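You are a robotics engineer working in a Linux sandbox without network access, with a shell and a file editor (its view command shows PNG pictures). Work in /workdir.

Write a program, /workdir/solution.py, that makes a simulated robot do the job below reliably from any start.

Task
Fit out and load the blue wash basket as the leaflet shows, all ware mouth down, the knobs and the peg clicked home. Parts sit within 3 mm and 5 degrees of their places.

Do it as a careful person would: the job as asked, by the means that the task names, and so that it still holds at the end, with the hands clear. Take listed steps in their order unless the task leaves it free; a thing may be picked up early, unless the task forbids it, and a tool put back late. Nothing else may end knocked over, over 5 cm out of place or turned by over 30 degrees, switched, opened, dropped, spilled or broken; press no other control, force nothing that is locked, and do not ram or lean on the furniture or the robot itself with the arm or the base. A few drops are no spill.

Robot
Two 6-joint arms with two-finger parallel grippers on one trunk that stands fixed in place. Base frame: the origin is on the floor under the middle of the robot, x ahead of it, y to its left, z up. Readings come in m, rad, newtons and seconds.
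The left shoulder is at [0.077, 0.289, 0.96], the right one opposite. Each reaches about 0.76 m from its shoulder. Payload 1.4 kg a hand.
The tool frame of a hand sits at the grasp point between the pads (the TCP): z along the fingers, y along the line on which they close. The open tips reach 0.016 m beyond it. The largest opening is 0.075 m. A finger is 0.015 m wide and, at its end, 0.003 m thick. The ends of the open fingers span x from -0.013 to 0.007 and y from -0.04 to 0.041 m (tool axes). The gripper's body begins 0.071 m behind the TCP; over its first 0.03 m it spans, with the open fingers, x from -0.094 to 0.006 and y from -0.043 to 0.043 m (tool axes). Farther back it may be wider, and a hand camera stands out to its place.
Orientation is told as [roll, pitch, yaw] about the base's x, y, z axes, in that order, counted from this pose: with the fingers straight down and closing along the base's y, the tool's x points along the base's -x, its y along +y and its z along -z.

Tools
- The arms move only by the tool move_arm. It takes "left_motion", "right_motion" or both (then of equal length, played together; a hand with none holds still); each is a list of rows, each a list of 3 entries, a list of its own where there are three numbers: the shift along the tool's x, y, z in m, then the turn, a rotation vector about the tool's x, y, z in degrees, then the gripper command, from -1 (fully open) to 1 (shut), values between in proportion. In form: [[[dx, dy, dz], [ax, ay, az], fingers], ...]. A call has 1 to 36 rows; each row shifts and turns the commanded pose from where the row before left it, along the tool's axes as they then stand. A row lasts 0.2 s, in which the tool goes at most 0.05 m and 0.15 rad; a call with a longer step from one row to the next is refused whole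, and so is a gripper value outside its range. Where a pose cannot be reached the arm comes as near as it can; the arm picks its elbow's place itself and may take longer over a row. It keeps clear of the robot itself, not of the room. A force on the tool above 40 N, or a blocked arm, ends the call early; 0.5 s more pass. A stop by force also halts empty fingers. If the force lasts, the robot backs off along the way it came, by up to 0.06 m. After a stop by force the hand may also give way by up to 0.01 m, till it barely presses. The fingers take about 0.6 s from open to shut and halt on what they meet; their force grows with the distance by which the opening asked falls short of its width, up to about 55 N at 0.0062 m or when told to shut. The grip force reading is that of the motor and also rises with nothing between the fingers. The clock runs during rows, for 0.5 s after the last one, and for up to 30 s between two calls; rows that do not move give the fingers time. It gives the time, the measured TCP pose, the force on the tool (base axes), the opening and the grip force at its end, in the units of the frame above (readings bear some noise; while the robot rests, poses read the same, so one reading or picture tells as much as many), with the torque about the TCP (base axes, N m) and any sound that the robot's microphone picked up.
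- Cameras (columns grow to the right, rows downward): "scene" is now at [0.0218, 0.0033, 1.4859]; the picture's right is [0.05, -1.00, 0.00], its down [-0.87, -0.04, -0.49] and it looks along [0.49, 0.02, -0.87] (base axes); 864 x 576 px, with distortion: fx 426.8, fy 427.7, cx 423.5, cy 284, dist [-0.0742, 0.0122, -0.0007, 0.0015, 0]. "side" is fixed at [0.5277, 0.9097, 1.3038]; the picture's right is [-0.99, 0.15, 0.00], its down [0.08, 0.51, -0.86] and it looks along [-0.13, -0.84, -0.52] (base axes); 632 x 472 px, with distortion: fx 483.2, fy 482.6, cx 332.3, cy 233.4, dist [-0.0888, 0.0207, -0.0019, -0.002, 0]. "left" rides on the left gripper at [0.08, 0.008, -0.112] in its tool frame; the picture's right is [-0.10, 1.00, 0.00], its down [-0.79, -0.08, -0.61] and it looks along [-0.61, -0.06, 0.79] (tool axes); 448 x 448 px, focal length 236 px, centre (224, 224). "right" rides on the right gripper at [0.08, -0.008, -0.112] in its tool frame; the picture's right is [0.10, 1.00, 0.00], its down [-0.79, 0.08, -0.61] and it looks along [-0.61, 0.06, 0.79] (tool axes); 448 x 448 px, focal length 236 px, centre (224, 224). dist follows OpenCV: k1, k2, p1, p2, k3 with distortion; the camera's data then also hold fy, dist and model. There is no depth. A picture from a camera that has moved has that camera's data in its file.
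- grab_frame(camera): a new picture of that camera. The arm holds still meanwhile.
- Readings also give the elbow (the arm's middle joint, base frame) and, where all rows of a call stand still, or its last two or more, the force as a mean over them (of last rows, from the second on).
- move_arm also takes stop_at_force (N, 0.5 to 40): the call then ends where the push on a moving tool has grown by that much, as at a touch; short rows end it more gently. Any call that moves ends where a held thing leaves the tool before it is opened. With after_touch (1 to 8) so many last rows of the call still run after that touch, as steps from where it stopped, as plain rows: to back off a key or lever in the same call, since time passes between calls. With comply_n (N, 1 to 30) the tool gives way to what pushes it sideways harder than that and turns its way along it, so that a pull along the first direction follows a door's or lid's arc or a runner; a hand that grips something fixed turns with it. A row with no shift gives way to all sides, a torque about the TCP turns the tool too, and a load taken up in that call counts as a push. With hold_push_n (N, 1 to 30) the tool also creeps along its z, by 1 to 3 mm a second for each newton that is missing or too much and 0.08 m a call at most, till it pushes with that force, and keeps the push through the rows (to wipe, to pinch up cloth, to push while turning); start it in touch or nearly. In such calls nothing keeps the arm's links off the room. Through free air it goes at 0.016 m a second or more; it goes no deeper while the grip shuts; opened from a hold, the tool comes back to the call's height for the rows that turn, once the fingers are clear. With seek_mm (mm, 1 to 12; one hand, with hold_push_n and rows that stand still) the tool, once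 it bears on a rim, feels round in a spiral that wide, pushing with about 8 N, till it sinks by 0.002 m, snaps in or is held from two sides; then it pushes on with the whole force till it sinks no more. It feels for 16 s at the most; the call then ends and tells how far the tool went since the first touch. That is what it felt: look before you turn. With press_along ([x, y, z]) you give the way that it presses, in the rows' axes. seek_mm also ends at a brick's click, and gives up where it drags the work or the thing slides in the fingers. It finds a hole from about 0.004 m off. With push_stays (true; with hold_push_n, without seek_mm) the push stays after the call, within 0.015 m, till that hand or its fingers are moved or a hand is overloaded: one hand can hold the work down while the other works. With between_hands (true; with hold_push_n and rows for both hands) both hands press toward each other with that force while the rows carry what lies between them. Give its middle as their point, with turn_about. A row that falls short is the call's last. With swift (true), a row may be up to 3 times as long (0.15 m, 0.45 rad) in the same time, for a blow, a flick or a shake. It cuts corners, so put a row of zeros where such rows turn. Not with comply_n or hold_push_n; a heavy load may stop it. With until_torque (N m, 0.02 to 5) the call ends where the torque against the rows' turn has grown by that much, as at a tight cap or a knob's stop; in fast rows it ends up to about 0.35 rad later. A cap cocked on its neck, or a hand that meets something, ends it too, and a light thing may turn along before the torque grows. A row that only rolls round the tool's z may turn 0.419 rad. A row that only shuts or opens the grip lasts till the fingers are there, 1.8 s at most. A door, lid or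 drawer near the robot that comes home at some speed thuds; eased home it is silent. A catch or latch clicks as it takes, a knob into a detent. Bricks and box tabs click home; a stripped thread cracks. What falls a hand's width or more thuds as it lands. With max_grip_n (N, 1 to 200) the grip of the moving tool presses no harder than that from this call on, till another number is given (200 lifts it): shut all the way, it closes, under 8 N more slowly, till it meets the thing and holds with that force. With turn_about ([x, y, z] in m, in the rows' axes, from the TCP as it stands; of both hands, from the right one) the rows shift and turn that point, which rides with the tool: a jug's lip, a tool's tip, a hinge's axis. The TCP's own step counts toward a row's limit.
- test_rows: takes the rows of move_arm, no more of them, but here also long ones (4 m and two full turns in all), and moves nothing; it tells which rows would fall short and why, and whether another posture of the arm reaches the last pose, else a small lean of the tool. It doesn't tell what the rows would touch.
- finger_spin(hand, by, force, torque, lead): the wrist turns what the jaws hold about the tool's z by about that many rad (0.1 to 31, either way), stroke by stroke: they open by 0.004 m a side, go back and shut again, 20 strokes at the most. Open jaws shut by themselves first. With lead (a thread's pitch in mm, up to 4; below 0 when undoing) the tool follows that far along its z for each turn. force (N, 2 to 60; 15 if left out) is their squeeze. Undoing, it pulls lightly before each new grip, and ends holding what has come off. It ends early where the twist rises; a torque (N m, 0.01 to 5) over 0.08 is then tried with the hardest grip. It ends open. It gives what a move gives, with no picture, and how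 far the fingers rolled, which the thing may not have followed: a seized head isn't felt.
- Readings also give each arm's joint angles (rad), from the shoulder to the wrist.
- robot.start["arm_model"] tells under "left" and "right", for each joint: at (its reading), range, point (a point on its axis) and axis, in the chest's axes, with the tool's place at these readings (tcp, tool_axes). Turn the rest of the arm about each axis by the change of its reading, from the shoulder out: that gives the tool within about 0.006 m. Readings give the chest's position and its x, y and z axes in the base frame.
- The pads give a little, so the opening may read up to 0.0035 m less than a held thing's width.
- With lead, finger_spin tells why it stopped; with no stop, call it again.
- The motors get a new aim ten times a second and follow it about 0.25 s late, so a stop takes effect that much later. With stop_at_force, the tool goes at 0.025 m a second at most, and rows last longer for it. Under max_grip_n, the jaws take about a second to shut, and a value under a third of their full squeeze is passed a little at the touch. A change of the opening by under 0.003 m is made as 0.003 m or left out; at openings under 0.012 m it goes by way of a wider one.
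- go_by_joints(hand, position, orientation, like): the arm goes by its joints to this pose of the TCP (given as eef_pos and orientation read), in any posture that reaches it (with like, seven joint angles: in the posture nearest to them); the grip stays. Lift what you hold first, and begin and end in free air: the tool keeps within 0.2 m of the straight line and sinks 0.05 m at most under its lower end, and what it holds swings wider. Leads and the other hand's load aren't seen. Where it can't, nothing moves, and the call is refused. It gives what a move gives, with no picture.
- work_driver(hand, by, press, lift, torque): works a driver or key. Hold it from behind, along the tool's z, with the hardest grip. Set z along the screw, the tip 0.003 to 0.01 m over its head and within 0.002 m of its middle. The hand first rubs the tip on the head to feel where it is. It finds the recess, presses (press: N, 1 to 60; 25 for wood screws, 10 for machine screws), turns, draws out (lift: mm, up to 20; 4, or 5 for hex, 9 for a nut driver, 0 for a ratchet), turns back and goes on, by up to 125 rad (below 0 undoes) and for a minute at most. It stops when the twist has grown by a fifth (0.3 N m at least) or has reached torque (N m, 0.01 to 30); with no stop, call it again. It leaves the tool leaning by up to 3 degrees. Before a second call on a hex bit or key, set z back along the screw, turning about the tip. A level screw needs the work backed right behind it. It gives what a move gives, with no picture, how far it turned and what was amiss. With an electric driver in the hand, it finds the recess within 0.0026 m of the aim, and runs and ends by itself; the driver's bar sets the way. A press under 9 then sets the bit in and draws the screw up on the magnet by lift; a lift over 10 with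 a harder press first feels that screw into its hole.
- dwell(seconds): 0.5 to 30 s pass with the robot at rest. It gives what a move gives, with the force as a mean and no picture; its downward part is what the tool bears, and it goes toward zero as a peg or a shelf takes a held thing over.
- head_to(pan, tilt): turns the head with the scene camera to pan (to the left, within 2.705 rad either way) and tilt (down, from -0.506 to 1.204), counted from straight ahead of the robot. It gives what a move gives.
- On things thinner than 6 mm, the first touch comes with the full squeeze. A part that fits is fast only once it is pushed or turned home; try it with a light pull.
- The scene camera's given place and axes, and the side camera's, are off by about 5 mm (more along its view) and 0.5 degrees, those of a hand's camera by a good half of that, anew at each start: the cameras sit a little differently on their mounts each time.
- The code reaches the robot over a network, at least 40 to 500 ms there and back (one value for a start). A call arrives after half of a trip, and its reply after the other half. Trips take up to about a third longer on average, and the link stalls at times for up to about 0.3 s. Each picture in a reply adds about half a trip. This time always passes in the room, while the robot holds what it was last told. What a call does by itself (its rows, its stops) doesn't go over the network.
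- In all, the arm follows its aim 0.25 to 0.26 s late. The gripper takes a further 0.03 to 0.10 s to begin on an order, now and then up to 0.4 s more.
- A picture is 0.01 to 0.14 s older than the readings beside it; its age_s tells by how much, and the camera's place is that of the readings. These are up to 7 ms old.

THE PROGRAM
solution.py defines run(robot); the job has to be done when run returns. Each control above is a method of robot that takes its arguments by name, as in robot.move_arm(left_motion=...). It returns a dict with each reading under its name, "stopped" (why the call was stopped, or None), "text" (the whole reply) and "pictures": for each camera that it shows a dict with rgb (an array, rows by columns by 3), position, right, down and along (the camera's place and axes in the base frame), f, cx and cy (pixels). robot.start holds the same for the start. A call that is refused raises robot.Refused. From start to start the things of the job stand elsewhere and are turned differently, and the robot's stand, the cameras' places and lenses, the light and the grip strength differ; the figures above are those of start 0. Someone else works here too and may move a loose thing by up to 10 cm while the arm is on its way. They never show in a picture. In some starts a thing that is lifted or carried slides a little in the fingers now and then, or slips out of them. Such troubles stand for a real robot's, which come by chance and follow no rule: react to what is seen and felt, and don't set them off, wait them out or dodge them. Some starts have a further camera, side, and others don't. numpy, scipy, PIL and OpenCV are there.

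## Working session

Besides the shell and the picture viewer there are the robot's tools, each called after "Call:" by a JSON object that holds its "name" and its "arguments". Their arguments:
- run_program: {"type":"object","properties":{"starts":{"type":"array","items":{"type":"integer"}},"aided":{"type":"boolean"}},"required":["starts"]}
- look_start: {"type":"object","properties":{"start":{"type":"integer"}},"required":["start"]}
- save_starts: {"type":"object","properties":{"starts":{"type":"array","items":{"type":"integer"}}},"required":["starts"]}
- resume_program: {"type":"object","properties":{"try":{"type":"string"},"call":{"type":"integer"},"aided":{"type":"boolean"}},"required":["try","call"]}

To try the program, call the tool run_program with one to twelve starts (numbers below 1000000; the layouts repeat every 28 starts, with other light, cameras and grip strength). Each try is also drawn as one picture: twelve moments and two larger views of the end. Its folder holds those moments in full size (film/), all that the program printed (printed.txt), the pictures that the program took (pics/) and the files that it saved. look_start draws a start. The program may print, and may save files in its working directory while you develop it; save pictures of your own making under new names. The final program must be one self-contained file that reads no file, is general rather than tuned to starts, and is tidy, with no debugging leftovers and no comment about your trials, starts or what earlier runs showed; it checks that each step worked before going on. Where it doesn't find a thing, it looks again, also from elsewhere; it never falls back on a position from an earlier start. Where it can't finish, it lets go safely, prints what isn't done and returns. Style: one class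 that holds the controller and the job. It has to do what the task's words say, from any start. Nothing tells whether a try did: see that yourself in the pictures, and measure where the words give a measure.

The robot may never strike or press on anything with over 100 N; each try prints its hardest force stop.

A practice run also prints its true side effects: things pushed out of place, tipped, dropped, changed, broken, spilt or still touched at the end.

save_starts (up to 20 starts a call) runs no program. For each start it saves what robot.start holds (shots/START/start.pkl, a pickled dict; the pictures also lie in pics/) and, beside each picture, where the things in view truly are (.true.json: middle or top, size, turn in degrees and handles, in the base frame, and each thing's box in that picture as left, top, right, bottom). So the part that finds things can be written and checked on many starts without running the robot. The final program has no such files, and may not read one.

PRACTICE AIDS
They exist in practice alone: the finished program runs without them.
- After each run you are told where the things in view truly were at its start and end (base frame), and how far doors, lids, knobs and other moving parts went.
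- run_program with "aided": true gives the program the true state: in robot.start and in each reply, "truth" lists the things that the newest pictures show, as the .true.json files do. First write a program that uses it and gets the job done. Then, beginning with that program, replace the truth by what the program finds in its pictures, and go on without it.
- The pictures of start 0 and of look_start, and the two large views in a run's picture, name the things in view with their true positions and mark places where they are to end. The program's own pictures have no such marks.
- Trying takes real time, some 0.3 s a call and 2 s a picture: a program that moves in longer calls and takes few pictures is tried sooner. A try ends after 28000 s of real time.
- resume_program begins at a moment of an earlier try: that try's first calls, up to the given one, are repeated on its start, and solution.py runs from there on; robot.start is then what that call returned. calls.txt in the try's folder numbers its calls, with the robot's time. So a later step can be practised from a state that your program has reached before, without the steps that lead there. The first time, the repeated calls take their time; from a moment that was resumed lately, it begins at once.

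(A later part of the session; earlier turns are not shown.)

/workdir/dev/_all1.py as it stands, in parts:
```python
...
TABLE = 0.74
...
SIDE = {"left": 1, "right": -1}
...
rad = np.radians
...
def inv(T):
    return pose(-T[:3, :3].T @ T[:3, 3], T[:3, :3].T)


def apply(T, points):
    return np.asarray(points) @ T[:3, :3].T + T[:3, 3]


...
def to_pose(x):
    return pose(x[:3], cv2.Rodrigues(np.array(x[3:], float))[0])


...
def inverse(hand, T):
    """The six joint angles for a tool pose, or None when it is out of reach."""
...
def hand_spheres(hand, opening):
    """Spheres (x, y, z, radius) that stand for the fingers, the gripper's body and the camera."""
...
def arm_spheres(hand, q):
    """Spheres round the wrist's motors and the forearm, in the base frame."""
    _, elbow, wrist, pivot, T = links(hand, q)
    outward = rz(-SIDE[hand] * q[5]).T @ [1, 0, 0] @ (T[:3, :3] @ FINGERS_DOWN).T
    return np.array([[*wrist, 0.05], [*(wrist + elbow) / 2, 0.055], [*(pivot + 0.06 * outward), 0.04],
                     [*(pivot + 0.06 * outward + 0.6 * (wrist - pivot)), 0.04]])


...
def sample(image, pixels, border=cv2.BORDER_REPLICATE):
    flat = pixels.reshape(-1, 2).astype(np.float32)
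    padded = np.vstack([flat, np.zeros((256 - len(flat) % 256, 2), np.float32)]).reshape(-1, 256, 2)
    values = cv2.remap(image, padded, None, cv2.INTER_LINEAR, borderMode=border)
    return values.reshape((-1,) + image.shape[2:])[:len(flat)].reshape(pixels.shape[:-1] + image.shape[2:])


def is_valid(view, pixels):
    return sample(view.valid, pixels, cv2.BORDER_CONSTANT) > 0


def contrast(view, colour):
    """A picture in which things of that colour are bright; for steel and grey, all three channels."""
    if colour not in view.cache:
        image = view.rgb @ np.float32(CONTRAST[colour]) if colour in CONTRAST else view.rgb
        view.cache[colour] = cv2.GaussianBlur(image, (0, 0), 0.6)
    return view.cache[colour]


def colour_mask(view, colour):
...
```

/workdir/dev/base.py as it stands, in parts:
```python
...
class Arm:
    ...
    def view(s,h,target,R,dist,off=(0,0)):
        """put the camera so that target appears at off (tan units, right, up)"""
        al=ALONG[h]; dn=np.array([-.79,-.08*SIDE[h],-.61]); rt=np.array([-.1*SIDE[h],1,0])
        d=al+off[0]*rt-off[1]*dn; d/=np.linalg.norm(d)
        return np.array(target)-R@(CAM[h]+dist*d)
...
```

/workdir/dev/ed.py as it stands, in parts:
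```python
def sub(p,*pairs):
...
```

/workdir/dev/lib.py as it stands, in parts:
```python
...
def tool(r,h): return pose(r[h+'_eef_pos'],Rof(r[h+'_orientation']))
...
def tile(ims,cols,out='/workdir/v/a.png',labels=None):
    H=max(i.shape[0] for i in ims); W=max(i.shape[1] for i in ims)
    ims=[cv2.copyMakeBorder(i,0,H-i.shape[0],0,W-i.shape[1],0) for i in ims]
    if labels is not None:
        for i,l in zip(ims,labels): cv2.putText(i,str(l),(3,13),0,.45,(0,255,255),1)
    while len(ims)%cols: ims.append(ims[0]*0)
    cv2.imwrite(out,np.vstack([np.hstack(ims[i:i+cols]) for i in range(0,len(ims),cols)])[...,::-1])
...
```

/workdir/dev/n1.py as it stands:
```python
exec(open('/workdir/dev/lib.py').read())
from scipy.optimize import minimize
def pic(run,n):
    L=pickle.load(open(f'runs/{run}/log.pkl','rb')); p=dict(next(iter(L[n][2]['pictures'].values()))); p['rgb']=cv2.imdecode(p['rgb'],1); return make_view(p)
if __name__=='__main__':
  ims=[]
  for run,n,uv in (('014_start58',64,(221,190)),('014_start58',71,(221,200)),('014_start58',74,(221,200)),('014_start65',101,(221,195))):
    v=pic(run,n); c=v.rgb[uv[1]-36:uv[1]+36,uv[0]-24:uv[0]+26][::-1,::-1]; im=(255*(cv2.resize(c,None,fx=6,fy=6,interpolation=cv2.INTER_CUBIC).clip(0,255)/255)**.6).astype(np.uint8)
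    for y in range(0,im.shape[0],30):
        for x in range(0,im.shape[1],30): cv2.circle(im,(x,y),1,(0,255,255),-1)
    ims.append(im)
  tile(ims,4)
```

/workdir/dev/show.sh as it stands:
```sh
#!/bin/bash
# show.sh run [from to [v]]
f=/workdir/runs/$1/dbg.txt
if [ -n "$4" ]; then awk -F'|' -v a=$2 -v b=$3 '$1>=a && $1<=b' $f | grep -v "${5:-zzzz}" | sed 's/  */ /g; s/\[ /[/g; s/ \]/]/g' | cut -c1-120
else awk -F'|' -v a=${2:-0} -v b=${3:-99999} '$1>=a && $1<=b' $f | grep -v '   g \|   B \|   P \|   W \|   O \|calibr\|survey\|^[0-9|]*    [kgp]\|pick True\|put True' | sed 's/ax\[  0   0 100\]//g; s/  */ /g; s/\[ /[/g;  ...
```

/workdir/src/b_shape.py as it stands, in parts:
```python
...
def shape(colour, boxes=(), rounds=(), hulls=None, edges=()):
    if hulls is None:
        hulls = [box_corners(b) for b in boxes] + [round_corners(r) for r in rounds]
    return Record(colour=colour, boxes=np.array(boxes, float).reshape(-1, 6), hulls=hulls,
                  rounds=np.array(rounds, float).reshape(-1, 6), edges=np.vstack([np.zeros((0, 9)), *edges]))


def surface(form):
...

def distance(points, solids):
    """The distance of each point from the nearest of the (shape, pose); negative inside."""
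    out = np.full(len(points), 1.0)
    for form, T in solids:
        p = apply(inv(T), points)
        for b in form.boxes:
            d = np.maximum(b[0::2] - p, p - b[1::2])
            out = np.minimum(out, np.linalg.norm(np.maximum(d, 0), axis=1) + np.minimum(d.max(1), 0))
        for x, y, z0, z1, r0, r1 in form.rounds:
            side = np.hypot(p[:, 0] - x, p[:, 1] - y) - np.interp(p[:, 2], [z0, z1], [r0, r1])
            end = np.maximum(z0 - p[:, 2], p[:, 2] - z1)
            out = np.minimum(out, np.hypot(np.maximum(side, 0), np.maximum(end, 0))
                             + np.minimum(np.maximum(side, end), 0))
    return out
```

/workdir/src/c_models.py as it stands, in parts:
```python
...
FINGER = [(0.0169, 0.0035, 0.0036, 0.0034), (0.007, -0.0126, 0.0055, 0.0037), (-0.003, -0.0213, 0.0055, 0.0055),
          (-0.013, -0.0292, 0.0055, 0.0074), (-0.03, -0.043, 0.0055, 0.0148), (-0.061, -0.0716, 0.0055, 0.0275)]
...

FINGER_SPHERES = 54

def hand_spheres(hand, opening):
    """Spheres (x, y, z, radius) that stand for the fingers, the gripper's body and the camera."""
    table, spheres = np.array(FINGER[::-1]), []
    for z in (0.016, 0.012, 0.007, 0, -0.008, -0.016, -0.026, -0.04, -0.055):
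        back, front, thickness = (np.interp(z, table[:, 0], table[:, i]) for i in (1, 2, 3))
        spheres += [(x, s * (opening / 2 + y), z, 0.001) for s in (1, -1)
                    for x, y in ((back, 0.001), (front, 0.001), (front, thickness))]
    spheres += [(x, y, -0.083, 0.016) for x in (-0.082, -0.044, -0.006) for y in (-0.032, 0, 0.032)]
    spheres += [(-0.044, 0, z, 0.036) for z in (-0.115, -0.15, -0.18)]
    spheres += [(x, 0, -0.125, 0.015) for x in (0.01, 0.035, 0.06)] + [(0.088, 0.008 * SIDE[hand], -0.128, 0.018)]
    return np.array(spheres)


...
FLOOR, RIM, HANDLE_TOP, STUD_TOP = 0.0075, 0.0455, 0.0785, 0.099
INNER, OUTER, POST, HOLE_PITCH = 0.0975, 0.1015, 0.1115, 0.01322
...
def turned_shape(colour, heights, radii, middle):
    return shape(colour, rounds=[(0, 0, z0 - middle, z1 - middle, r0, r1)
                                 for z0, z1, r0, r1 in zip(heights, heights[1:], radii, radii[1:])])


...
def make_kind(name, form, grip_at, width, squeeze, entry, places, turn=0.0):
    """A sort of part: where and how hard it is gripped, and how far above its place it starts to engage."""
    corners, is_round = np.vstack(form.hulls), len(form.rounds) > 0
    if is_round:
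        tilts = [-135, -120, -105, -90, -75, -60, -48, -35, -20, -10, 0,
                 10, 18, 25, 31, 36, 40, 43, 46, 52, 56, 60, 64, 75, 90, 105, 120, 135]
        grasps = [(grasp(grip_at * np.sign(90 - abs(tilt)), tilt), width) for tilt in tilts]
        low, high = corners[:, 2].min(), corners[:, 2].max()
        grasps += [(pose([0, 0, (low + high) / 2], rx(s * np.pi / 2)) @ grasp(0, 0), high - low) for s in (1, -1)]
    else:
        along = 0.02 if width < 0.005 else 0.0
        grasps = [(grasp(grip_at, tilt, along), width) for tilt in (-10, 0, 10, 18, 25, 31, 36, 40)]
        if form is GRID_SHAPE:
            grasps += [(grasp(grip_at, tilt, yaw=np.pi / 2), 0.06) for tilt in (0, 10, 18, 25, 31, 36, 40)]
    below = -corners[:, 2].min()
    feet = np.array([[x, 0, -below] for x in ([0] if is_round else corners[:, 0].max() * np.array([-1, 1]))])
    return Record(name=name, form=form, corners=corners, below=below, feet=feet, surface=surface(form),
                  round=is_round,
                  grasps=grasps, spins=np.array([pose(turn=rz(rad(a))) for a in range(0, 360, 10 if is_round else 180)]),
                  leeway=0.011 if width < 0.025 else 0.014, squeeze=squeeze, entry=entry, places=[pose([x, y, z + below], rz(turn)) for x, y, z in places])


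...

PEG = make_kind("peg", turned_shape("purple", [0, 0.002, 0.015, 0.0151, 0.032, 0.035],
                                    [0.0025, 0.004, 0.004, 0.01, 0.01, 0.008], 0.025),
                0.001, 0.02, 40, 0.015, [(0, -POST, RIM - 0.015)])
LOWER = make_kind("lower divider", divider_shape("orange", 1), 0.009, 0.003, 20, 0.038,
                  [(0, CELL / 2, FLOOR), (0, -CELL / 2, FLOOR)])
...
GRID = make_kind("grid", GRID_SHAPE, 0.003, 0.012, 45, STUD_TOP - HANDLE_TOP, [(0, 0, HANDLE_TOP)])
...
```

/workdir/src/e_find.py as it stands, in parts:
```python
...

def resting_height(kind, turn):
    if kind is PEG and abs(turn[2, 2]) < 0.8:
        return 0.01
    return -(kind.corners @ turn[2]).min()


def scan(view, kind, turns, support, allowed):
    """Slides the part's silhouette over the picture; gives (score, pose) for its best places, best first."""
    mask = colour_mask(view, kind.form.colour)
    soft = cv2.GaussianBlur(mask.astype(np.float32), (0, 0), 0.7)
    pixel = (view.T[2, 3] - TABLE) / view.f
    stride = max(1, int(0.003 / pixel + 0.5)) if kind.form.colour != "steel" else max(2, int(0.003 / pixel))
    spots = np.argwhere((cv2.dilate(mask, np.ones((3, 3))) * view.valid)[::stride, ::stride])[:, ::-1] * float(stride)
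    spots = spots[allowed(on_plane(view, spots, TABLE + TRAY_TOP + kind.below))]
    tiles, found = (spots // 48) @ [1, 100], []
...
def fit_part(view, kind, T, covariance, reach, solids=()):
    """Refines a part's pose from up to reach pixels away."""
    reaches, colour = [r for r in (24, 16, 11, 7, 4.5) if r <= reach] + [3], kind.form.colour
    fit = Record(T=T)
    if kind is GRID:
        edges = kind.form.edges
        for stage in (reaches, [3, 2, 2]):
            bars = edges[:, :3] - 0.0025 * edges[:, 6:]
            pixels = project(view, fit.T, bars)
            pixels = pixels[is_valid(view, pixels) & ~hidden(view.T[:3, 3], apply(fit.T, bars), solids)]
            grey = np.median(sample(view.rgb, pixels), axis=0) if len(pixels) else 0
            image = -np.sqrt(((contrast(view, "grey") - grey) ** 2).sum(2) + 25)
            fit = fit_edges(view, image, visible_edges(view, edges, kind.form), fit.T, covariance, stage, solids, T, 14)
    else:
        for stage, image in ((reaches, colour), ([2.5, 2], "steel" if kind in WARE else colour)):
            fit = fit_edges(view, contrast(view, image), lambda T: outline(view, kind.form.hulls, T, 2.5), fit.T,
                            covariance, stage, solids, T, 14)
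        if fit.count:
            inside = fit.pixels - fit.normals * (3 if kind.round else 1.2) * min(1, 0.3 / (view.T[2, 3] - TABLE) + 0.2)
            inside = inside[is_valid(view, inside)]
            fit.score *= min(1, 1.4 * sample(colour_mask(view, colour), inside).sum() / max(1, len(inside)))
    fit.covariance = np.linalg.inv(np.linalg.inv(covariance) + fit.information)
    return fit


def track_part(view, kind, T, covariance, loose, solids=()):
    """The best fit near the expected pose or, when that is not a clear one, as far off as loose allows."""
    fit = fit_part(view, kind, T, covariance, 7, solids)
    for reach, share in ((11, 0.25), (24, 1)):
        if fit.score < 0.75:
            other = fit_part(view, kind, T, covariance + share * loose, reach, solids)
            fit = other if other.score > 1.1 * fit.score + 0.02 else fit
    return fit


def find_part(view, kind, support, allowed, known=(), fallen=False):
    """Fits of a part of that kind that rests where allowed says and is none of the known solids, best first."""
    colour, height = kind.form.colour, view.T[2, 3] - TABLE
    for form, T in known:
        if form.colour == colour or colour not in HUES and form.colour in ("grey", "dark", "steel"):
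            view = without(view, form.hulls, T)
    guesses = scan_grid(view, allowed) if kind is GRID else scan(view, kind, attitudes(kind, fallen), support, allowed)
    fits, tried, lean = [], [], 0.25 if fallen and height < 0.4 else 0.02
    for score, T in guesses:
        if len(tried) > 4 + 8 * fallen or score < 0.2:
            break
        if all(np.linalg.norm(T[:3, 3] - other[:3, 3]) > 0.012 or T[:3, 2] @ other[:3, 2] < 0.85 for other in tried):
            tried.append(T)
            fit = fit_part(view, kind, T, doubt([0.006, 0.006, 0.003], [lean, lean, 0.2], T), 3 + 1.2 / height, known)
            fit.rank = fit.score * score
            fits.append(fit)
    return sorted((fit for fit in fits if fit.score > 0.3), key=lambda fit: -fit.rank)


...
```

View /workdir/v/a.png

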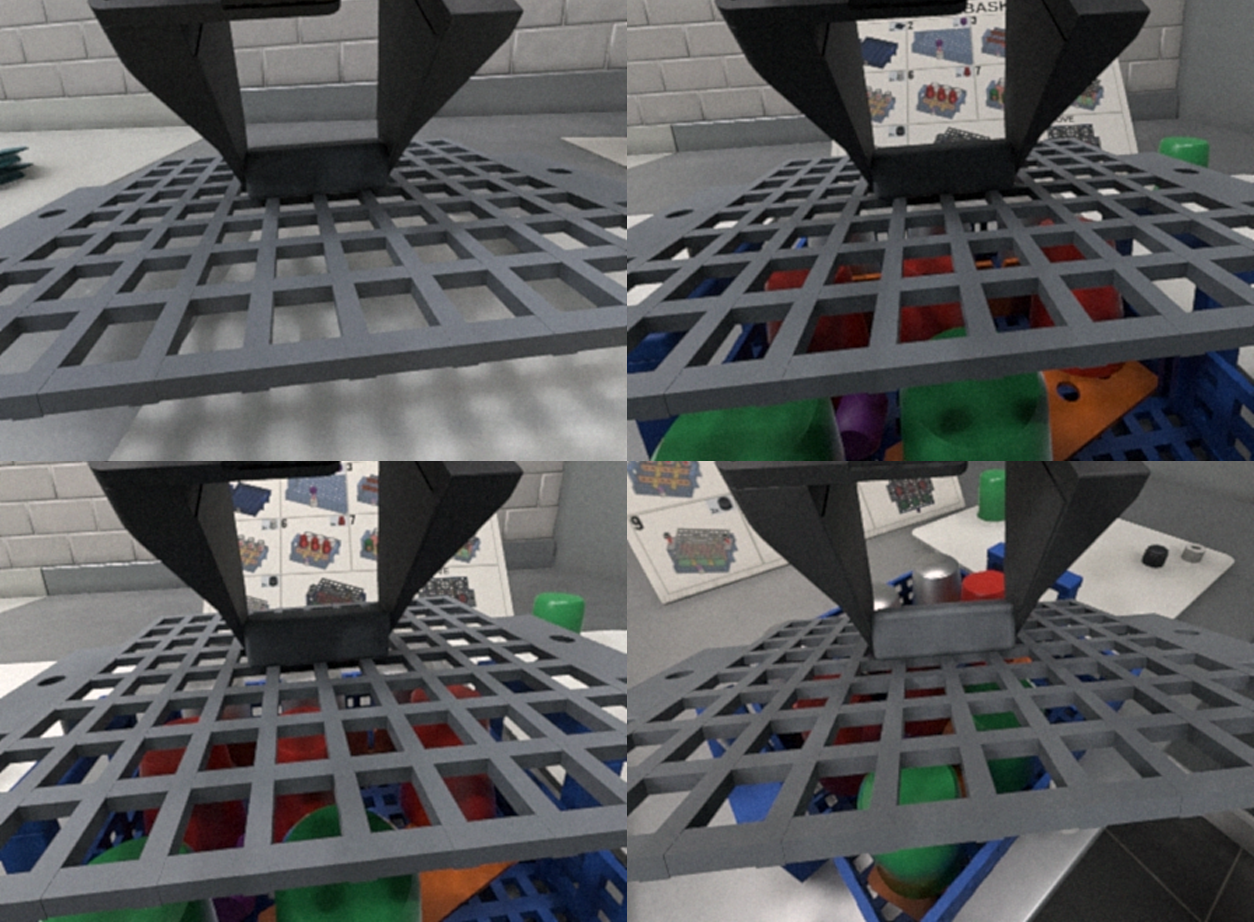

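```bash
cd /workdir; dev/show.sh 014_start57 269 346 v | head -90; cat > dev/n3.py <<'E'
exec(open('/workdir/dev/lib.py').read())
L=pickle.load(open('runs/014_start57/log.pkl','rb'))
for n in range(333,341):
    nm,kw,r=L[n]
    if 'left_eef_pos' in r: print(n,nm,len(kw.get('left_motion',[])),len(kw.get('right_motion',[])),r['left_eef_pos'],np.degrees(r['left_orientation']).round(),r['left_joint angles'],r['left_elbow'],r['left_wrist_force']); print('   ',r['text'].split('\n')[0][:260])
E
python3 dev/n3.py
```

```text
269|630 W r False 0.10 0.13 n45
269|630 P l upper basket True 0.95 n138 s-0.0 [0. -0.5 0.][-0.7 -0.7 -0.1]
269|630 CHECK upper divider True [0.5 -0. 0.] turn 1.0
269|630 STEP upper divider True
269|630 PLAN sauce pot [458 -230 779] ax[0 0 100] left tilt 46 w42 cost 6 -> place [551 120 778] ax[0 0 100] t4
273|646 P l sauce table True 0.66 n100 s1.0 [2.8 -1. 6.1][-0.1 0.1 0.1]
274|649 g True [-3.6 -0. -6.2][0.6 0.4 -0.1] z112.8 [0.2 -0.3 -0.1]
275|649 P l sauce table True 0.82 n129 s0.5 [-0.5 0.9 1.][-0. 0. -0.1]
276|651 g True [-2.8 0.2 -1.1][0.2 0.1 -0.2] z91.0 [0. -1. -0.6]
277|653 g True [-2.8 0.8 -2.2][0.3 0.1 -0.3] z89.9 [-1.3 0.6 0.4]
278|654 g True [-3.7 1.5 -9.2][0.7 0.7 -0.1] z82.9 [-1. 2.3 -0.1]
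279|656 g True [-2.9 2.5 -9.1][0.8 0.7 -0.1] z83.0 [0.2 -0.7 0.1]
280|658 g True [-3.1 3.1 -7.8][0.8 0.6 -0.1] z62.2 [-0.7 0.5 0.3]
282|662 g True [-3.3 5.6 -14.2][1.5 0.9 -0.1] z94.9 [0.2 0.5 -2.]
283|662 P l sauce left True 0.76 n85 s0.5 [-1.1 0.5 -1.4][0.1 1.3 0.4]
283|662 pick True open 43.8 F 14
285|671 P l sauce left True 0.77 n85 s0.5 [-0.4 -0.3 0.1][0.1 0.3 -0.]
285|671 B l True 0.53 0.73 n118 [1.1 -2.8 -1.4][-0.4 -0.2 -0.1]
287|677 W r False 0.21 0.24 n49
287|677 O True [[0.9, -4.8, 54.6]]
288|679 g True [0.4 -2.5 3.1][-0.6 0.1 -0.1] z97.7 [1. -0.5 -0.2]
289|681 g True [-0.9 -0.4 -1.5][-0.1 0.1 -0.1] z93.0 [-0.2 -1.3 0.2]
290|683 g True [-2. 0.8 -6.5][0.3 0.7 -0.3] z55.1 [0.5 -1.1 0.4]
291|683 P l sauce left True 0.77 n27 s-0.0 [0.2 -0.1 1.3][1.6 -0.8 -0.2]
291|683 B l True 0.45 0.56 n48 [1.7 3.6 0.1][0. -0.2 -0.1]
293|688 W r False 0.14 0.20 n66
293|688 O True [[-0.5, 6.1, 2.9]]
294|690 g True [-0.8 4.8 -2.5][2.1 -0.1 -0.6] z54.1 [-0.8 -0.1 0.1]
295|691 g True [-0.9 6.1 -3.7][2.6 -0.1 -0.5] z52.9 [-0.8 -0.4 0.6]
296|693 g True [-0.6 6.4 -3.9][2.7 -0.2 -0.5] z52.6 [-1.7 -0.8 -0.1]
297|694 g True [-0.4 6.6 -3.8][2.8 -0.3 -0.5] z52.7 [-1.1 0.8 0.3]
298|696 g True [5. 8.3 0.1][4. -1.5 -0.7] z50.7 [-2.5 0.9 5.6]
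299|698 g True [5.4 8.2 -5.2][4. -1.6 -0.7] z51.4 [2. -1.7 2.3]
300|699 g True [5.4 8.6 -4.8][4.2 -1.6 -0.7] z51.7 [-0.7 0.3 -0.1]
301|701 g True [7.4 9.6 -5.][4.8 -2.2 -1.] z51.6 [0.5 0.4 0.5]
302|703 g True [8.6 11.9 -4.1][5.9 -2.4 -1.5] z52.4 [-0.2 -0.9 0.5]
303|705 g True [10.8 13.5 2.8][8. -3.8 -2.1] z53.3 [-0.8 -2.1 2.1]
304|707 g True [10.5 13.2 -1.7][7.9 -3.6 -2.] z54.9 [-0.6 0.6 0.]
305|708 g True [10.7 13.2 -2.3][7.8 -3.9 -1.8] z54.3 [-0.3 -0.9 1.2]
306|710 g True [11.5 13.6 -2.6][8.1 -4. -2.] z53.9 [-0.6 -1.1 1.3]
307|712 g True [11.8 14.2 -2.1][8.3 -4.2 -1.9] z54.4 [-0.2 -0.6 1.5]
308|715 g True [13.8 14.1 3.6][8.3 -5. -1.9] z54.1 [-1.6 -0.5 2.]
309|717 g True [12.8 13.6 -1.7][8. -4.7 -1.8] z54.8 [-0.7 0.1 0.3]
310|719 g True [11.5 14.7 -1.1][8.3 -4.3 -1.7] z55.5 [0.1 -0.9 1.5]
311|721 g True [11.6 14.3 -0.8][8.3 -4.2 -1.9] z55.7 [0.4 0.4 -0.9]
312|723 g True [12.2 13.9 -0.8][8.2 -4.3 -1.9] z55.8 [-0.7 -0.8 0.8]
313|725 g True [15.2 13.7 4.4][8.3 -5.3 -1.9] z55.0 [0.7 0. 1.5]
316|730 g True [3.5 -2.9 -47.2][0.2 -0.8 -1.3] z64.4 [-2.2 -1.1 5.6]
316|730 put True
317|730 B l False 0.20 0.23 n15 [0. 0. 0.][0. -0. 0.]
319|734 W r False 0.11 0.13 n32
319|734 CHECK sauce pot False [-13.4 23.5 0.] turn 0.0
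324|742 examine sauce pot True [713 132 763] ax[87 44 21] 
324|742 PLAN sauce pot [538 -316 779] ax[0 0 100] right tilt 25 w42 cost 5 -> stage [381 -100 771] ax[0 0 100] t21
327|770 P r sauce table False 0.13 n17 s0.0 [0. 0. 0.][0. 0. 0.]
327|770 pick False open 58.2 F 0
332|776 examine sauce pot True [589 -319 773] ax[-11 -3 -99] 
332|776 PLAN None
336|796 B l False 0.00 0.00 n0 [0. 0. 0.][-0. 0. 0.]
338|803 STOP stopped in row 5 (left hand): the arm was blocked (forearm on something outside); the commanded pose is now
346|824 B l True 0.59 0.69 n462 [-2.4 -3.3 0.3][0. -0.1 0.6]
346|824 drag True 8 [531 40 740] ax[0 0 100] -83 goal [412 -1 740] ax[0 0 100]
333 move_arm 1 0 [0.6948, 0.0936, 0.8198] [-52. -52.  98.] [0.497, 1.541, 0.0, 0.244, 0.639, 2.608, 1.33] [0.3091, 0.165, 0.9681] [1.0, -0.4, -0.2]
    clock: 792.8
334 move_arm 36 0 [0.6946, 0.0958, 0.8177] [-52. -52. 100.] [0.496, 1.546, 0.0, 0.244, 0.642, 2.62, 1.353] [0.3101, 0.1649, 0.9659] [-1.8, 0.3, 1.8]
    clock: 794.2
335 move_arm 27 0 [0.6984, 0.0513, 0.8282] [-39. -64.  71.] [0.545, 1.538, 0.0, 0.272, 0.407, 2.536, 0.848] [0.303, 0.1531, 0.9689] [-0.7, 0.2, 0.3]
    clock: 796.4
337 move_arm 36 0 [0.6371, 0.1733, 0.8598] [-92.  -3. 145.] [0.49, 1.288, 0.0, 1.408, -1.382, 3.012, 1.264] [0.301, 0.171, 1.033] [-2.3, -6.3, 14.2]
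    clock: 800.8
338 move_arm 19 0 [0.6404, 0.1668, 0.865] [-94.   3. 142.] [0.49, 1.319, 0.0, 1.391, -1.473, 2.955, 1.297] [0.3029, 0.17, 1.0261] [-0.8, 1.2, 5.6]
    clock: 802.6
339 move_arm 36 0 [0.2319, 0.3579, 1.0688] [  4. -31.  -3.] [-0.382, -0.585, 0.0, 1.909, 1.299, 1.412, -0.377] [-0.0571, 0.2531, 1.1803] [0.8, -1.0, 0.1]
    clock: 811.0
340 move_arm 2 0 [0.2318, 0.3579, 1.0687] [  4. -31.  -3.] [-0.382, -0.585, 0.0, 1.909, 1.299, 1.412, -0.377] [-0.0571, 0.2531, 1.1803] [0.3, 0.4, -0.1]
    clock: 812.3
```

```bash
cd /workdir; cat > dev/n3.py <<'E'
exec(open('/workdir/dev/lib.py').read())
L=pickle.load(open('runs/014_start57/log.pkl','rb'))
cmd=tool(L[0][2],'left')
for n,(nm,kw,r) in enumerate(L):
    if nm=='move_arm':
        qs=[]
        for row in kw.get('left_motion',[]): cmd=cmd@to_pose(np.r_[row[0],rad(row[1])]); qs.append(inverse('left',cmd))
        if r['stopped'] : cmd=tool(r,'left')
        if n in (266,270,271,272,274,276,278,280,282,284,288,290,294,298,303) and qs:
            q=inverse('left',tool(r,'left')); ok=[x for x in qs if x is not None]
            print(n,len(qs),len(ok),'minq2 %.2f'%min(x[2] for x in ok),q.round(2),np.degrees(qs[-1]-q).round(1),[l[:230] for l in r['text'].split('\n') if ':' not in l[:22] or 'reach' in l or 'short' in l])
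E
python3 dev/n3.py
```

```text
266 6 6 minq2 0.66 [0.61 1.11 0.7  1.26 1.69 0.58] [-0.2  0.8 -2.2  1.4  0.   0.4] ["left joints allow a turn about the tool's z of: [0.175, -1.396]"]
270 1 1 minq2 0.66 [0.61 1.12 0.68 1.27 1.69 0.58] [-0.2  0.5 -1.2  0.7  0.   0.4] ["left joints allow a turn about the tool's z of: [0.175, -1.396]"]
272 23 23 minq2 0.50 [0.97 1.18 0.68 0.5  1.66 0.02] [-0.3  1.8 -1.3  0.3 -0.4 -0.3] ["left joints allow a turn about the tool's z of: [2.094, -2.094]"]
274 4 4 minq2 0.55 [0.96 1.21 0.58 0.56 1.66 0.02] [-0.6  1.3 -1.6  0.9 -0.5 -0.2] ["left joints allow a turn about the tool's z of: [2.094, -2.094]"]
276 4 4 minq2 0.63 [0.95 1.19 0.71 0.44 1.65 0.01] [-0.5  0.  -1.2  0.3 -0.4 -0. ] ["left joints allow a turn about the tool's z of: [2.094, -2.094]"]
278 3 3 minq2 0.67 [0.95 1.21 0.71 0.44 1.65 0.02] [-0.5  1.5 -2.1  1.2 -0.3  0.4] ["left joints allow a turn about the tool's z of: [2.094, -2.094]"]
280 4 4 minq2 0.72 [0.95 1.23 0.75 0.38 1.65 0.01] [-0.4  1.6 -1.2  0.2  0.5  0. ] ["left joints allow a turn about the tool's z of: [2.094, -2.094]"]
282 6 6 minq2 0.64 [0.95 1.18 0.69 0.51 1.65 0.01] [-0.3 -0.4 -3.1  1.3  0.5  0.2] ["left joints allow a turn about the tool's z of: [2.094, -2.094]"]
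284 35 35 minq2 0.46 [0.57 1.02 0.89 1.12 2.4  1.36] [-0.3 -0.2  0.1 -0.1  0.9  0.4] ["left joints allow a turn about the tool's z of: [0.698, -0.698]"]
288 3 3 minq2 0.93 [0.56 1.02 0.93 1.08 2.4  1.35] [-0.4 -0.3  0.8 -0.5  1.1 -0.1] ["left joints allow a turn about the tool's z of: [0.873, -0.698]"]
290 6 6 minq2 0.97 [0.56 1.06 1.02 0.96 2.4  1.35] [-0.3  1.1 -0.6  0.6  0.8  0.3] ["left joints allow a turn about the tool's z of: [1.396, -0.698]"]
294 3 3 minq2 0.98 [0.56 1.07 1.02 0.96 2.41 1.35] [-0.5 -0.6 -1.9  1.4 -2.1  1.4] ['left hand out of reach, approached as far as the arm can: row 1 (row 1: the arm would meet the other arm; short by 0.017 m and 0.07 rad)', "left joints allow a turn about the tool's z of: [0.524, 0.0]"]
298 4 4 minq2 0.99 [0.56 1.09 1.01 0.94 2.45 1.33] [-0.5  0.5 -0.9  1.  -4.9  2.3] ["left joints allow a turn about the tool's z of: [1.222, -0.698]"]
303 7 7 minq2 0.99 [0.57 1.08 1.04 0.88 2.52 1.29] [-1.1 -2.4 -2.6  5.  -9.3  4.8] ["left joints allow a turn about the tool's z of: [1.745, -0.698]"]
```

```bash
cd /workdir; dev/show.sh 014_start59 41 100 v | head -60; cat > dev/n3.py <<'E'
exec(open('/workdir/dev/lib.py').read())
for s in sorted(glob.glob('runs/01[345]*/log.pkl')):
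  L=pickle.load(open(s,'rb')); c={}
  for n,(nm,kw,r) in enumerate(L):
    for l in r.get('text','').split('\n'):
        if 'out of reach' in l: c.setdefault(l.split('(')[-1].split(':')[-1].split(';')[0][:70],[]).append(n)
  print(s[5:16],{k:v[:6] for k,v in c.items()})
E
python3 dev/n3.py
```

```text
41|103 examine peg True [412 -347 751] ax[-97 24 11] 
41|103 PLAN peg [412 -347 751] ax[-97 24 11] right tilt -75 w20 cost 18 -> stage [462 52 758] ax[-87 -50 0] t9
44|119 P r peg table True 0.67 n52 s-0.1 [1.1 -0.9 0.3][0.2 -0.3 -0.4]
45|122 g True [-0.5 0.2 -1.][-0.1 0.3 -0.1] z41.2 [0.1 0.2 0.8]
46|123 g True [0.3 -0.7 -0.4][0. 0.2 0.1] z19.7 [0.4 -0.1 0.4]
48|126 g True [-0.2 0. -0.4][0. 0. 0.] z68.2 [-1.8 0.8 -1.9]
49|126 P r peg right True 0.48 n22 s-0.2 [3.6 -1. -3.8][0.6 2.7 0.4]
49|126 pick True open 19.6 F 39
51|133 P r peg right False 0.28 n14 s0.1 [0. 0. 0.][0. 0. 0.]
51|133 B r True 0.75 0.65 n632 [-0. -0.2 -0.3][-0. 0.1 0.]
54|141 W l False 0.22 0.28 n74
54|141 O True [[-1.4, 0.2, 28.7]]
55|143 g True [-0.2 1.8 0.3][-0. 0.1 -0.1] z40.2 [0.6 0.4 0.9]
56|144 g True [1. 0.3 2.3][0.4 -0.2 0.1] z28.2 [-0.6 0.7 2.4]
59|148 g True [-0.6 -1.6 -2.9][-0.1 0.2 -0.] z75.9 [-0.7 -0.3 -1.2]
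59|148 put True
60|148 B r True 0.73 0.62 n675 [0. -0.4 -0.9][-0.1 0. 0.1]
62|153 W l True 0.29 0.46 n206
62|153 P l peg basket True 0.48 n30 s-0.1 [0.8 -1.8 1.5][0. -0. -0.1]
62|153 P r peg basket True 0.49 n41 s-0.2 [1.5 1.1 -0.2][-0. 0. 0.5]
62|153 CHECK peg False [0.8 3. 1.3] turn 0.4
62|153 PLAN peg [465 51 759] ax[-86 -51 0] left tilt 56 w20 cost 12 -> place [391 15 796] ax[0 0 100] t14
66|182 B l True 0.70 0.64 n654 [2.3 0.7 0.2][0.1 -0.1 -0.1]
66|182 P l peg basket True 0.55 n39 s-0.3 [0.6 -0. -0.2][0. -0. -0.7]
67|185 g True [-0.2 -0.7 1.5][0.1 0.2 -0.3] z50.3 [-0.7 0.5 1.6]
68|186 g True [1.1 0.4 23.9][0.7 -1. -0.] z50.8 [-6.2 4.3 13.4]
71|191 g True [-0.8 -1.5 -4.5][-0.6 0.6 -0.] z98.4 [-0.8 -0.1 -1.5]
71|191 pick False open 33.0 F 0
76|203 examine peg True [464 52 763] ax[-90 -37 24] 
76|203 PLAN peg [464 52 763] ax[-90 -37 24] left tilt 40 w20 cost 12 -> place [389 14 796] ax[0 0 100] t11
79|225 B l True 0.70 0.66 n720 [-0.7 1.3 0.3][0.3 -0.1 -0.4]
79|225 P l peg basket True 0.65 n44 s-0.1 [-3.4 -0. 0.6][-0.6 -0.1 1.3]
80|228 g True [1.6 2.8 7.3][0.5 -0.9 0.5] z60.3 [-2.7 2.4 3.1]
81|229 g True [1.7 2.4 7.4][0.6 -1. 0.5] z60.4 [-2.9 2. 5.]
82|230 g True [1.7 2.4 7.4][0.6 -1. 0.5] z60.4 [-3.2 2.7 4.6]
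83|232 g True [1.7 2.3 7.4][0.8 -1.2 0.5] z60.4 [-2.5 2.2 5.5]
84|234 g True [6.2 4.3 29.8][2. -3.5 1.7] z60.8 [-9.6 2.7 15.6]
87|238 g True [-2. -4. -5.5][-1.5 1.5 -0.9] z106.8 [0.1 0.1 -0.7]
87|238 pick False open 33.0 F 0
92|250 examine peg True [466 51 765] ax[-88 -40 24] 
92|250 PLAN peg [466 51 765] ax[-88 -40 24] left tilt 43 w20 cost 11 -> place [390 13 796] ax[0 0 100] t9
95|270 B l True 0.71 0.66 n741 [-4.7 3.8 0.][0.2 -0.1 -1.2]
95|270 P l peg basket True 0.70 n41 s-0.2 [-6.4 2.4 0.1][-1. 0.3 1.8]
96|272 g True [0.1 -0.2 2.1][0. 0.1 0.] z57.0 [-1.4 1.2 0.]
97|274 g True [5.6 -1.6 24.5][0.9 -3.5 0.6] z57.4 [-4.8 0.7 10.1]
100|279 g True [-1.1 -3.2 -6.2][-0.7 1.1 -0.6] z102.1 [-0.5 0.1 -1.]
100|279 pick False open 32.8 F 0
013_start29 {}
013_start30 {}
013_start31 {}
013_start32 {}
013_start36 {}
013_start37 {}
014_start57 {' the arm would meet the other arm': [248, 292, 294, 316, 318, 321], ' the arm is stretched': [323, 334, 335], " the arm can't take that pose from this posture": [326, 329, 331, 341, 342, 359], '1 is at the shoulder)': [337, 364, 367, 368, 372, 374]}
014_start58 {}
014_start59 {}
014_start60 {}
014_start64 {}
014_start65 {}
```

```bash
cd /workdir; cat > dev/n3.py <<'E'
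exec(open('/workdir/dev/lib.py').read())
L=pickle.load(open('runs/014_start57/log.pkl','rb'))
def sp(h,r):
    T=tool(r,h); q=inverse(h,T); own=hand_spheres(h,r[h+'_grip_width']); return np.vstack([np.c_[apply(T,own[:,:3]),own[:,3]],arm_spheres(h,q)]),q
for n in (246,248,250,286,290,292,294,295,296,298,303,315,316,318,321):
    nm,kw,r=L[n]
    if 'left_eef_pos' not in r: continue
    (a,qa),(b,qb)=sp('left',r),sp('right',r); d=np.linalg.norm(a[:,None,:3]-b[:,:3],axis=-1)-a[:,None,3]-b[:,3]; i,j=np.unravel_index(d.argmin(),d.shape)
    print(n,list(kw)[0][0],'%.3f'%d.min(),i-len(a),j-len(b),qa.round(1),qb.round(1),[l[50:150] for l in r['text'].split('\n') if 'out of reach' in l])
import collections
for s in sorted(glob.glob('runs/01[345]*/log.pkl')):
  L=pickle.load(open(s,'rb')); print(s[5:16],sorted(set(round(r[h+'_grip_width']*1e3,1) for _,_,r in L for h in SIDE if r.get(h+'_grip_width',1)<.005)))
E
python3 dev/n3.py
```

```text
246 l 0.215 -4 -18 [0.6 1.2 0.4 1.4 1.7 0.6] [ 0.1 -0.3  1.8  1.2  1.6  0.1] []
248 r 0.013 -4 -18 [0.6 1.2 0.4 1.4 1.7 0.6] [ 0.4  0.4  1.4  1.   1.3 -0.4] ['arm can: row 12 (row 12: the arm would meet the other arm; short by 0.005 m and 0.017 rad)']
250 l 0.016 -4 -18 [0.6 1.2 0.6 1.3 1.7 0.6] [ 0.4  0.4  1.4  1.   1.3 -0.4] []
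286 r 0.047 -5 -72 [0.6 1.  0.9 1.1 2.4 1.4] [ 0.3  0.3  2.1 -0.   1.  -0.4] []
290 l 0.069 -5 -72 [0.6 1.1 1.  1.  2.4 1.3] [ 0.3  0.3  2.1 -0.   1.  -0.4] []
292 r 0.025 -4 -18 [0.6 1.1 1.  1.  2.4 1.3] [0.6 0.3 1.7 0.6 1.5 0.1] ['arm can: row 10 (row 10: the arm would meet the other arm; short by 0.025 m and 0.07 rad)']
294 l 0.025 -4 -18 [0.6 1.1 1.  1.  2.4 1.3] [0.6 0.3 1.7 0.6 1.5 0.1] ['rm can: row 1 (row 1: the arm would meet the other arm; short by 0.017 m and 0.07 rad)']
295 l 0.026 -4 -26 [0.6 1.1 1.  1.  2.4 1.3] [0.6 0.3 1.7 0.6 1.5 0.1] []
296 l 0.026 -4 -26 [0.6 1.1 1.  1.  2.4 1.3] [0.6 0.3 1.7 0.6 1.5 0.1] []
298 l 0.027 -4 -32 [0.6 1.1 1.  0.9 2.4 1.3] [0.6 0.3 1.7 0.6 1.5 0.1] []
303 l 0.022 -4 -32 [0.6 1.1 1.  0.9 2.5 1.3] [0.6 0.3 1.7 0.6 1.5 0.1] []
315 l 0.015 -4 -32 [0.6 1.1 1.1 0.7 2.6 1.2] [0.6 0.3 1.7 0.6 1.5 0.1] []
316 l 0.013 -4 -32 [0.6 1.1 1.1 0.7 2.6 1.1] [0.6 0.3 1.7 0.6 1.5 0.1] ['rm can: row 2 (row 2: the arm would meet the other arm; short by 0.013 m and 0.0 rad)']
318 r 0.046 -9 -38 [0.6 1.  1.1 0.7 2.6 1.1] [ 0.3  0.7  1.6  0.3  1.1 -0.2] ['arm can: row 12 (row 12: the arm would meet the other arm; short by 0.007 m and 0.017 rad)']
321 l 0.039 -9 -38 [0.6 1.  1.2 0.5 2.6 0.9] [ 0.3  0.7  1.6  0.3  1.1 -0.2] ['rm can: row 4 (row 4: the arm would meet the other arm; short by 0.025 m and 0.017 rad)']
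013_start29 [2.3, 2.5, 2.7, 3.8]
013_start30 [3.8]
013_start31 [3.8]
013_start32 [3.8]
013_start36 [3.6, 3.8]
013_start37 [3.8]
014_start57 [0.0, 2.2, 2.6, 3.8]
014_start58 [2.4, 2.7, 3.9]
014_start59 [0.0, 0.8, 2.2, 2.4, 2.6, 2.8, 3.8]
014_start60 [2.1, 2.3, 2.5, 3.8]
014_start64 [2.2, 2.4, 2.7, 3.8]
014_start65 [3.7]
```

```bash
cd /workdir; cat dev/ed.py; python3 - <<'E'
import json,glob
f=sorted(glob.glob('/workdir/shots/7/pics/*scene*true*'))[0]; t=json.load(open(f)); t=t if isinstance(t,list) else t.get('things',t)
for x in t: 
    if any(k in str(x.get('name')) for k in ('basket','knob','grid','peg')): print(x)
E
cat dev/rp.py | head -40
```

```text
def sub(p,*pairs):
    p='/workdir/src/'+p; s=open(p).read()
    for a,b in zip(pairs[::2],pairs[1::2]):
        if isinstance(a,tuple):
            i=s.index(a[0]); k=s.index(a[1],i) if a[1] else len(s); s=s[:i]+b+s[k:]
        else:
            assert a in s,(p,a); s=s.replace(a,b)
    open(p,'w').write(s)
{'name': 'wash basket', 'centre': [0.472, 0.168, 0.789], 'size': [0.243, 0.223, 0.099], 'yaw': 16.0, 'tilt': 0, 'foot_top_z': [0.74, 0.839], 'box': [361, 182, 464, 292]}
{'name': 'hold-down grid', 'centre': [0.582, 0.487, 0.761], 'size': [0.245, 0.176, 0.026], 'yaw': -90.0, 'tilt': 0, 'foot_top_z': [0.748, 0.774], 'box': [255, 152, 341, 213]}
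{'name': 'lock knob', 'centre': [0.525, -0.293, 0.754], 'size': [0.024, 0.023, 0.02], 'yaw': 3.0, 'tilt': 24, 'foot_top_z': [0.74, 0.768], 'box': [611, 262, 625, 274]}
"""offline replay: rp.py run-dir [last call]"""
import sys,os,pickle,cv2
run=sys.argv[1]; L=pickle.load(open(f'/workdir/runs/{run}/log.pkl','rb')); last=int(sys.argv[2]) if len(sys.argv)>2 else 1e9
class End(Exception): pass
class Replay:
    Refused=End; start=L[0][2]; i=0
    def __getattr__(s,name):
        def call(**kw):
            s.i+=1
            if s.i>=len(L) or s.i>last or L[s.i][0]!=name: raise End('at %d wanted %s'%(s.i,name))
            r=dict(L[s.i][2]); r['pictures']={c:{k:(cv2.imdecode(v,1) if k=='rgb' else v) for k,v in p.items()} for c,p in r['pictures'].items()}; return r
        return call
if __name__=='__main__':
    G={'_SAVE':False}; exec(compile(open('/workdir/solution.py').read(),'/workdir/solution.py','exec'),G); G['run'](Replay())
```

```bash
cd /workdir; cp -r src dev/src_c4; cat > dev/e1.py <<'E'
exec(open('/workdir/dev/ed.py').read())
# ---- shapes: skip far solids
sub('b_shape.py','''    return Record(colour=colour, boxes=np.array(boxes, float).reshape(-1, 6), hulls=hulls,
                  rounds=np.array(rounds, float).reshape(-1, 6), edges=np.vstack([np.zeros((0, 9)), *edges]))
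''','''    return Record(colour=colour, boxes=np.array(boxes, float).reshape(-1, 6), hulls=hulls,
                  rounds=np.array(rounds, float).reshape(-1, 6), edges=np.vstack([np.zeros((0, 9)), *edges]),
                  size=np.abs(np.vstack(hulls)).max(0) + 0.02)
''',
('def distance(points, solids):',None),'''def distance(points, solids):
    """The distance of each point from the nearest of the (shape, pose), up to 0.1 m; negative inside."""
    out = np.full(len(points), 0.1)
    for form, T in solids:
        p = apply(inv(T), points)
        near = np.flatnonzero((np.abs(p) < form.size + 0.06).all(1))
        p, least = p[near], out[near]
        for b in form.boxes:
            d = np.maximum(b[0::2] - p, p - b[1::2])
            least = np.minimum(least, np.linalg.norm(np.maximum(d, 0), axis=1) + np.minimum(d.max(1), 0))
        for x, y, z0, z1, r0, r1 in form.rounds:
            side = np.hypot(p[:, 0] - x, p[:, 1] - y) - np.interp(p[:, 2], [z0, z1], [r0, r1])
            end = np.maximum(z0 - p[:, 2], p[:, 2] - z1)
            least = np.minimum(least, np.hypot(np.maximum(side, 0), np.maximum(end, 0))
                               + np.minimum(np.maximum(side, end), 0))
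        out[near] = least
    return out


''')
sub('c_models.py',('FINGER_SPHERES = 54','    spheres += [(x, y, -0.083'),'''FINGER_LEVELS = np.arange(0.016, -0.06, -0.0033)
FINGER_SPHERES = 6 * len(FINGER_LEVELS)


def hand_spheres(hand, opening):
    """Spheres (x, y, z, radius) that stand for the fingers, the gripper's body and the camera."""
    table = np.array(FINGER[::-1])
    sections = zip(FINGER_LEVELS, *(np.interp(FINGER_LEVELS, table[:, 0], table[:, i]) for i in (1, 2, 3)))
    spheres = [(x, s * (opening / 2 + y), z, 0.001) for z, back, front, thickness in sections for s in (1, -1)
               for x, y in ((back, 0.001), (front, 0.001), (front, thickness))]
''',
('PEG = make_kind(','LOWER = make_kind'),'''PEG = make_kind("peg", turned_shape("purple", [0, 0.0015, 0.013, 0.0131, 0.028, 0.031],
                                    [0.0026, 0.0038, 0.0038, 0.01, 0.01, 0.008], 0.022),
                0.002, 0.02, 40, 0.013, [(0, -POST, RIM - 0.013)])
''',
'[-135, -120, -105, -90, -75, -60, -48, -35, -20, -10, 0,','[-135, -120, -105, -90, -75, -60, -52, -46, -40, -30, -20, -10, 0,')
sub('e_find.py',('def resting_height','def scan('),'''def resting_height(kind, turn):
    """The height of a part's middle over the surface that it rests on; the peg lies on its head or stands in its holder."""
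    if kind is PEG and turn[2, 2] > -0.8:
        return 0.024 if turn[2, 2] > 0.8 else 0.01
    return -(kind.corners @ turn[2]).min()


''',
('        if fit.count:\n            inside','def find_part('),'''    fit.covariance = np.linalg.inv(np.linalg.inv(covariance) + fit.information)
    return fit


def colour_share(view, kind, fit):
    """How well the inside of a fitted outline has the part's colour, from 0 to 1."""
    if kind is GRID or not fit.count:
        return 1.0
    inside = fit.pixels - fit.normals * (3 if kind.round else 1.2) * min(1, 0.3 / (view.T[2, 3] - TABLE) + 0.2)
    inside = inside[is_valid(view, inside)]
    return min(1, 1.4 * sample(colour_mask(view, kind.form.colour), inside).sum() / max(1, len(inside)))


def track_part(view, kind, T, covariance, loose, solids=()):
    """The best fit near the expected pose or, when one is clearly better, as far off as loose allows."""
    best = None
    for reach, share in ((7, 0), (11, 0.25), (24, 1)):
        fit = fit_part(view, kind, T, covariance + share * loose, reach, solids)
        fit.score *= 0.5 + 0.5 * colour_share(view, kind, fit)
        if best is None or fit.score > best.score + 0.15 and fit.count > best.count + 6:
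            best = fit
        if best.score > 0.7:
            break
    return best


''',
'''            fit.rank = fit.score * score
''','''            fit.score *= colour_share(view, kind, fit)
            fit.rank = fit.score * score
''')
E
python3 dev/e1.py; cat > dev/n4.py <<'E'
exec(open('/workdir/dev/n1.py').read().split("if __name__")[0])
ims=[];lab=[]
for run,n in (('014_start58',64),('014_start58',71),('014_start65',101),('014_start59',44),('014_start59',49),('014_start59',51),('014_start57',65),('014_start64',60)):
    L=pickle.load(open(f'runs/{run}/log.pkl','rb'))
    while L[n][0]!='grab_frame': n+=1
    v=pic(run,n); r,g,b=cv2.split(cv2.GaussianBlur(v.rgb,(0,0),.7)); ch=np.log((np.minimum(r,b)+8)/(g+8)); y,x=np.unravel_index(cv2.GaussianBlur(ch[:300],(0,0),4).argmax(),(300,448)); x=np.clip(x,40,400); y=max(y,40)
    c=lambda im: cv2.resize(np.ascontiguousarray(im[y-36:y+36,x-36:x+36][::-1,::-1]),None,fx=2.1,fy=2.1,interpolation=cv2.INTER_CUBIC).clip(0,255).astype(np.uint8)
    G=lambda a: np.dstack([a]*3)
    ims.append(np.vstack([c(255*(v.rgb/255)**.6),c(G(80+250*ch)),c(G(80+4*contrast(v,'purple'))),c(G(255.*colour_mask(v,'purple')))])); print(run,n,v.rgb[y-2:y+3,x-2:x+3].mean((0,1)).round())
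tile(ims,8)
E
OMP_NUM_THREADS=1 python3 dev/n4.py
```

```text
014_start58 64 [102.  47. 117.]
014_start58 71 [ 96.  42. 110.]
014_start65 101 [34. 13. 39.]
014_start59 44 [ 98.  46. 114.]
014_start59 49 [63. 27. 74.]
014_start59 51 [31. 11. 38.]
014_start57 65 [ 88.  39. 100.]
014_start64 65 [38. 14. 46.]
```

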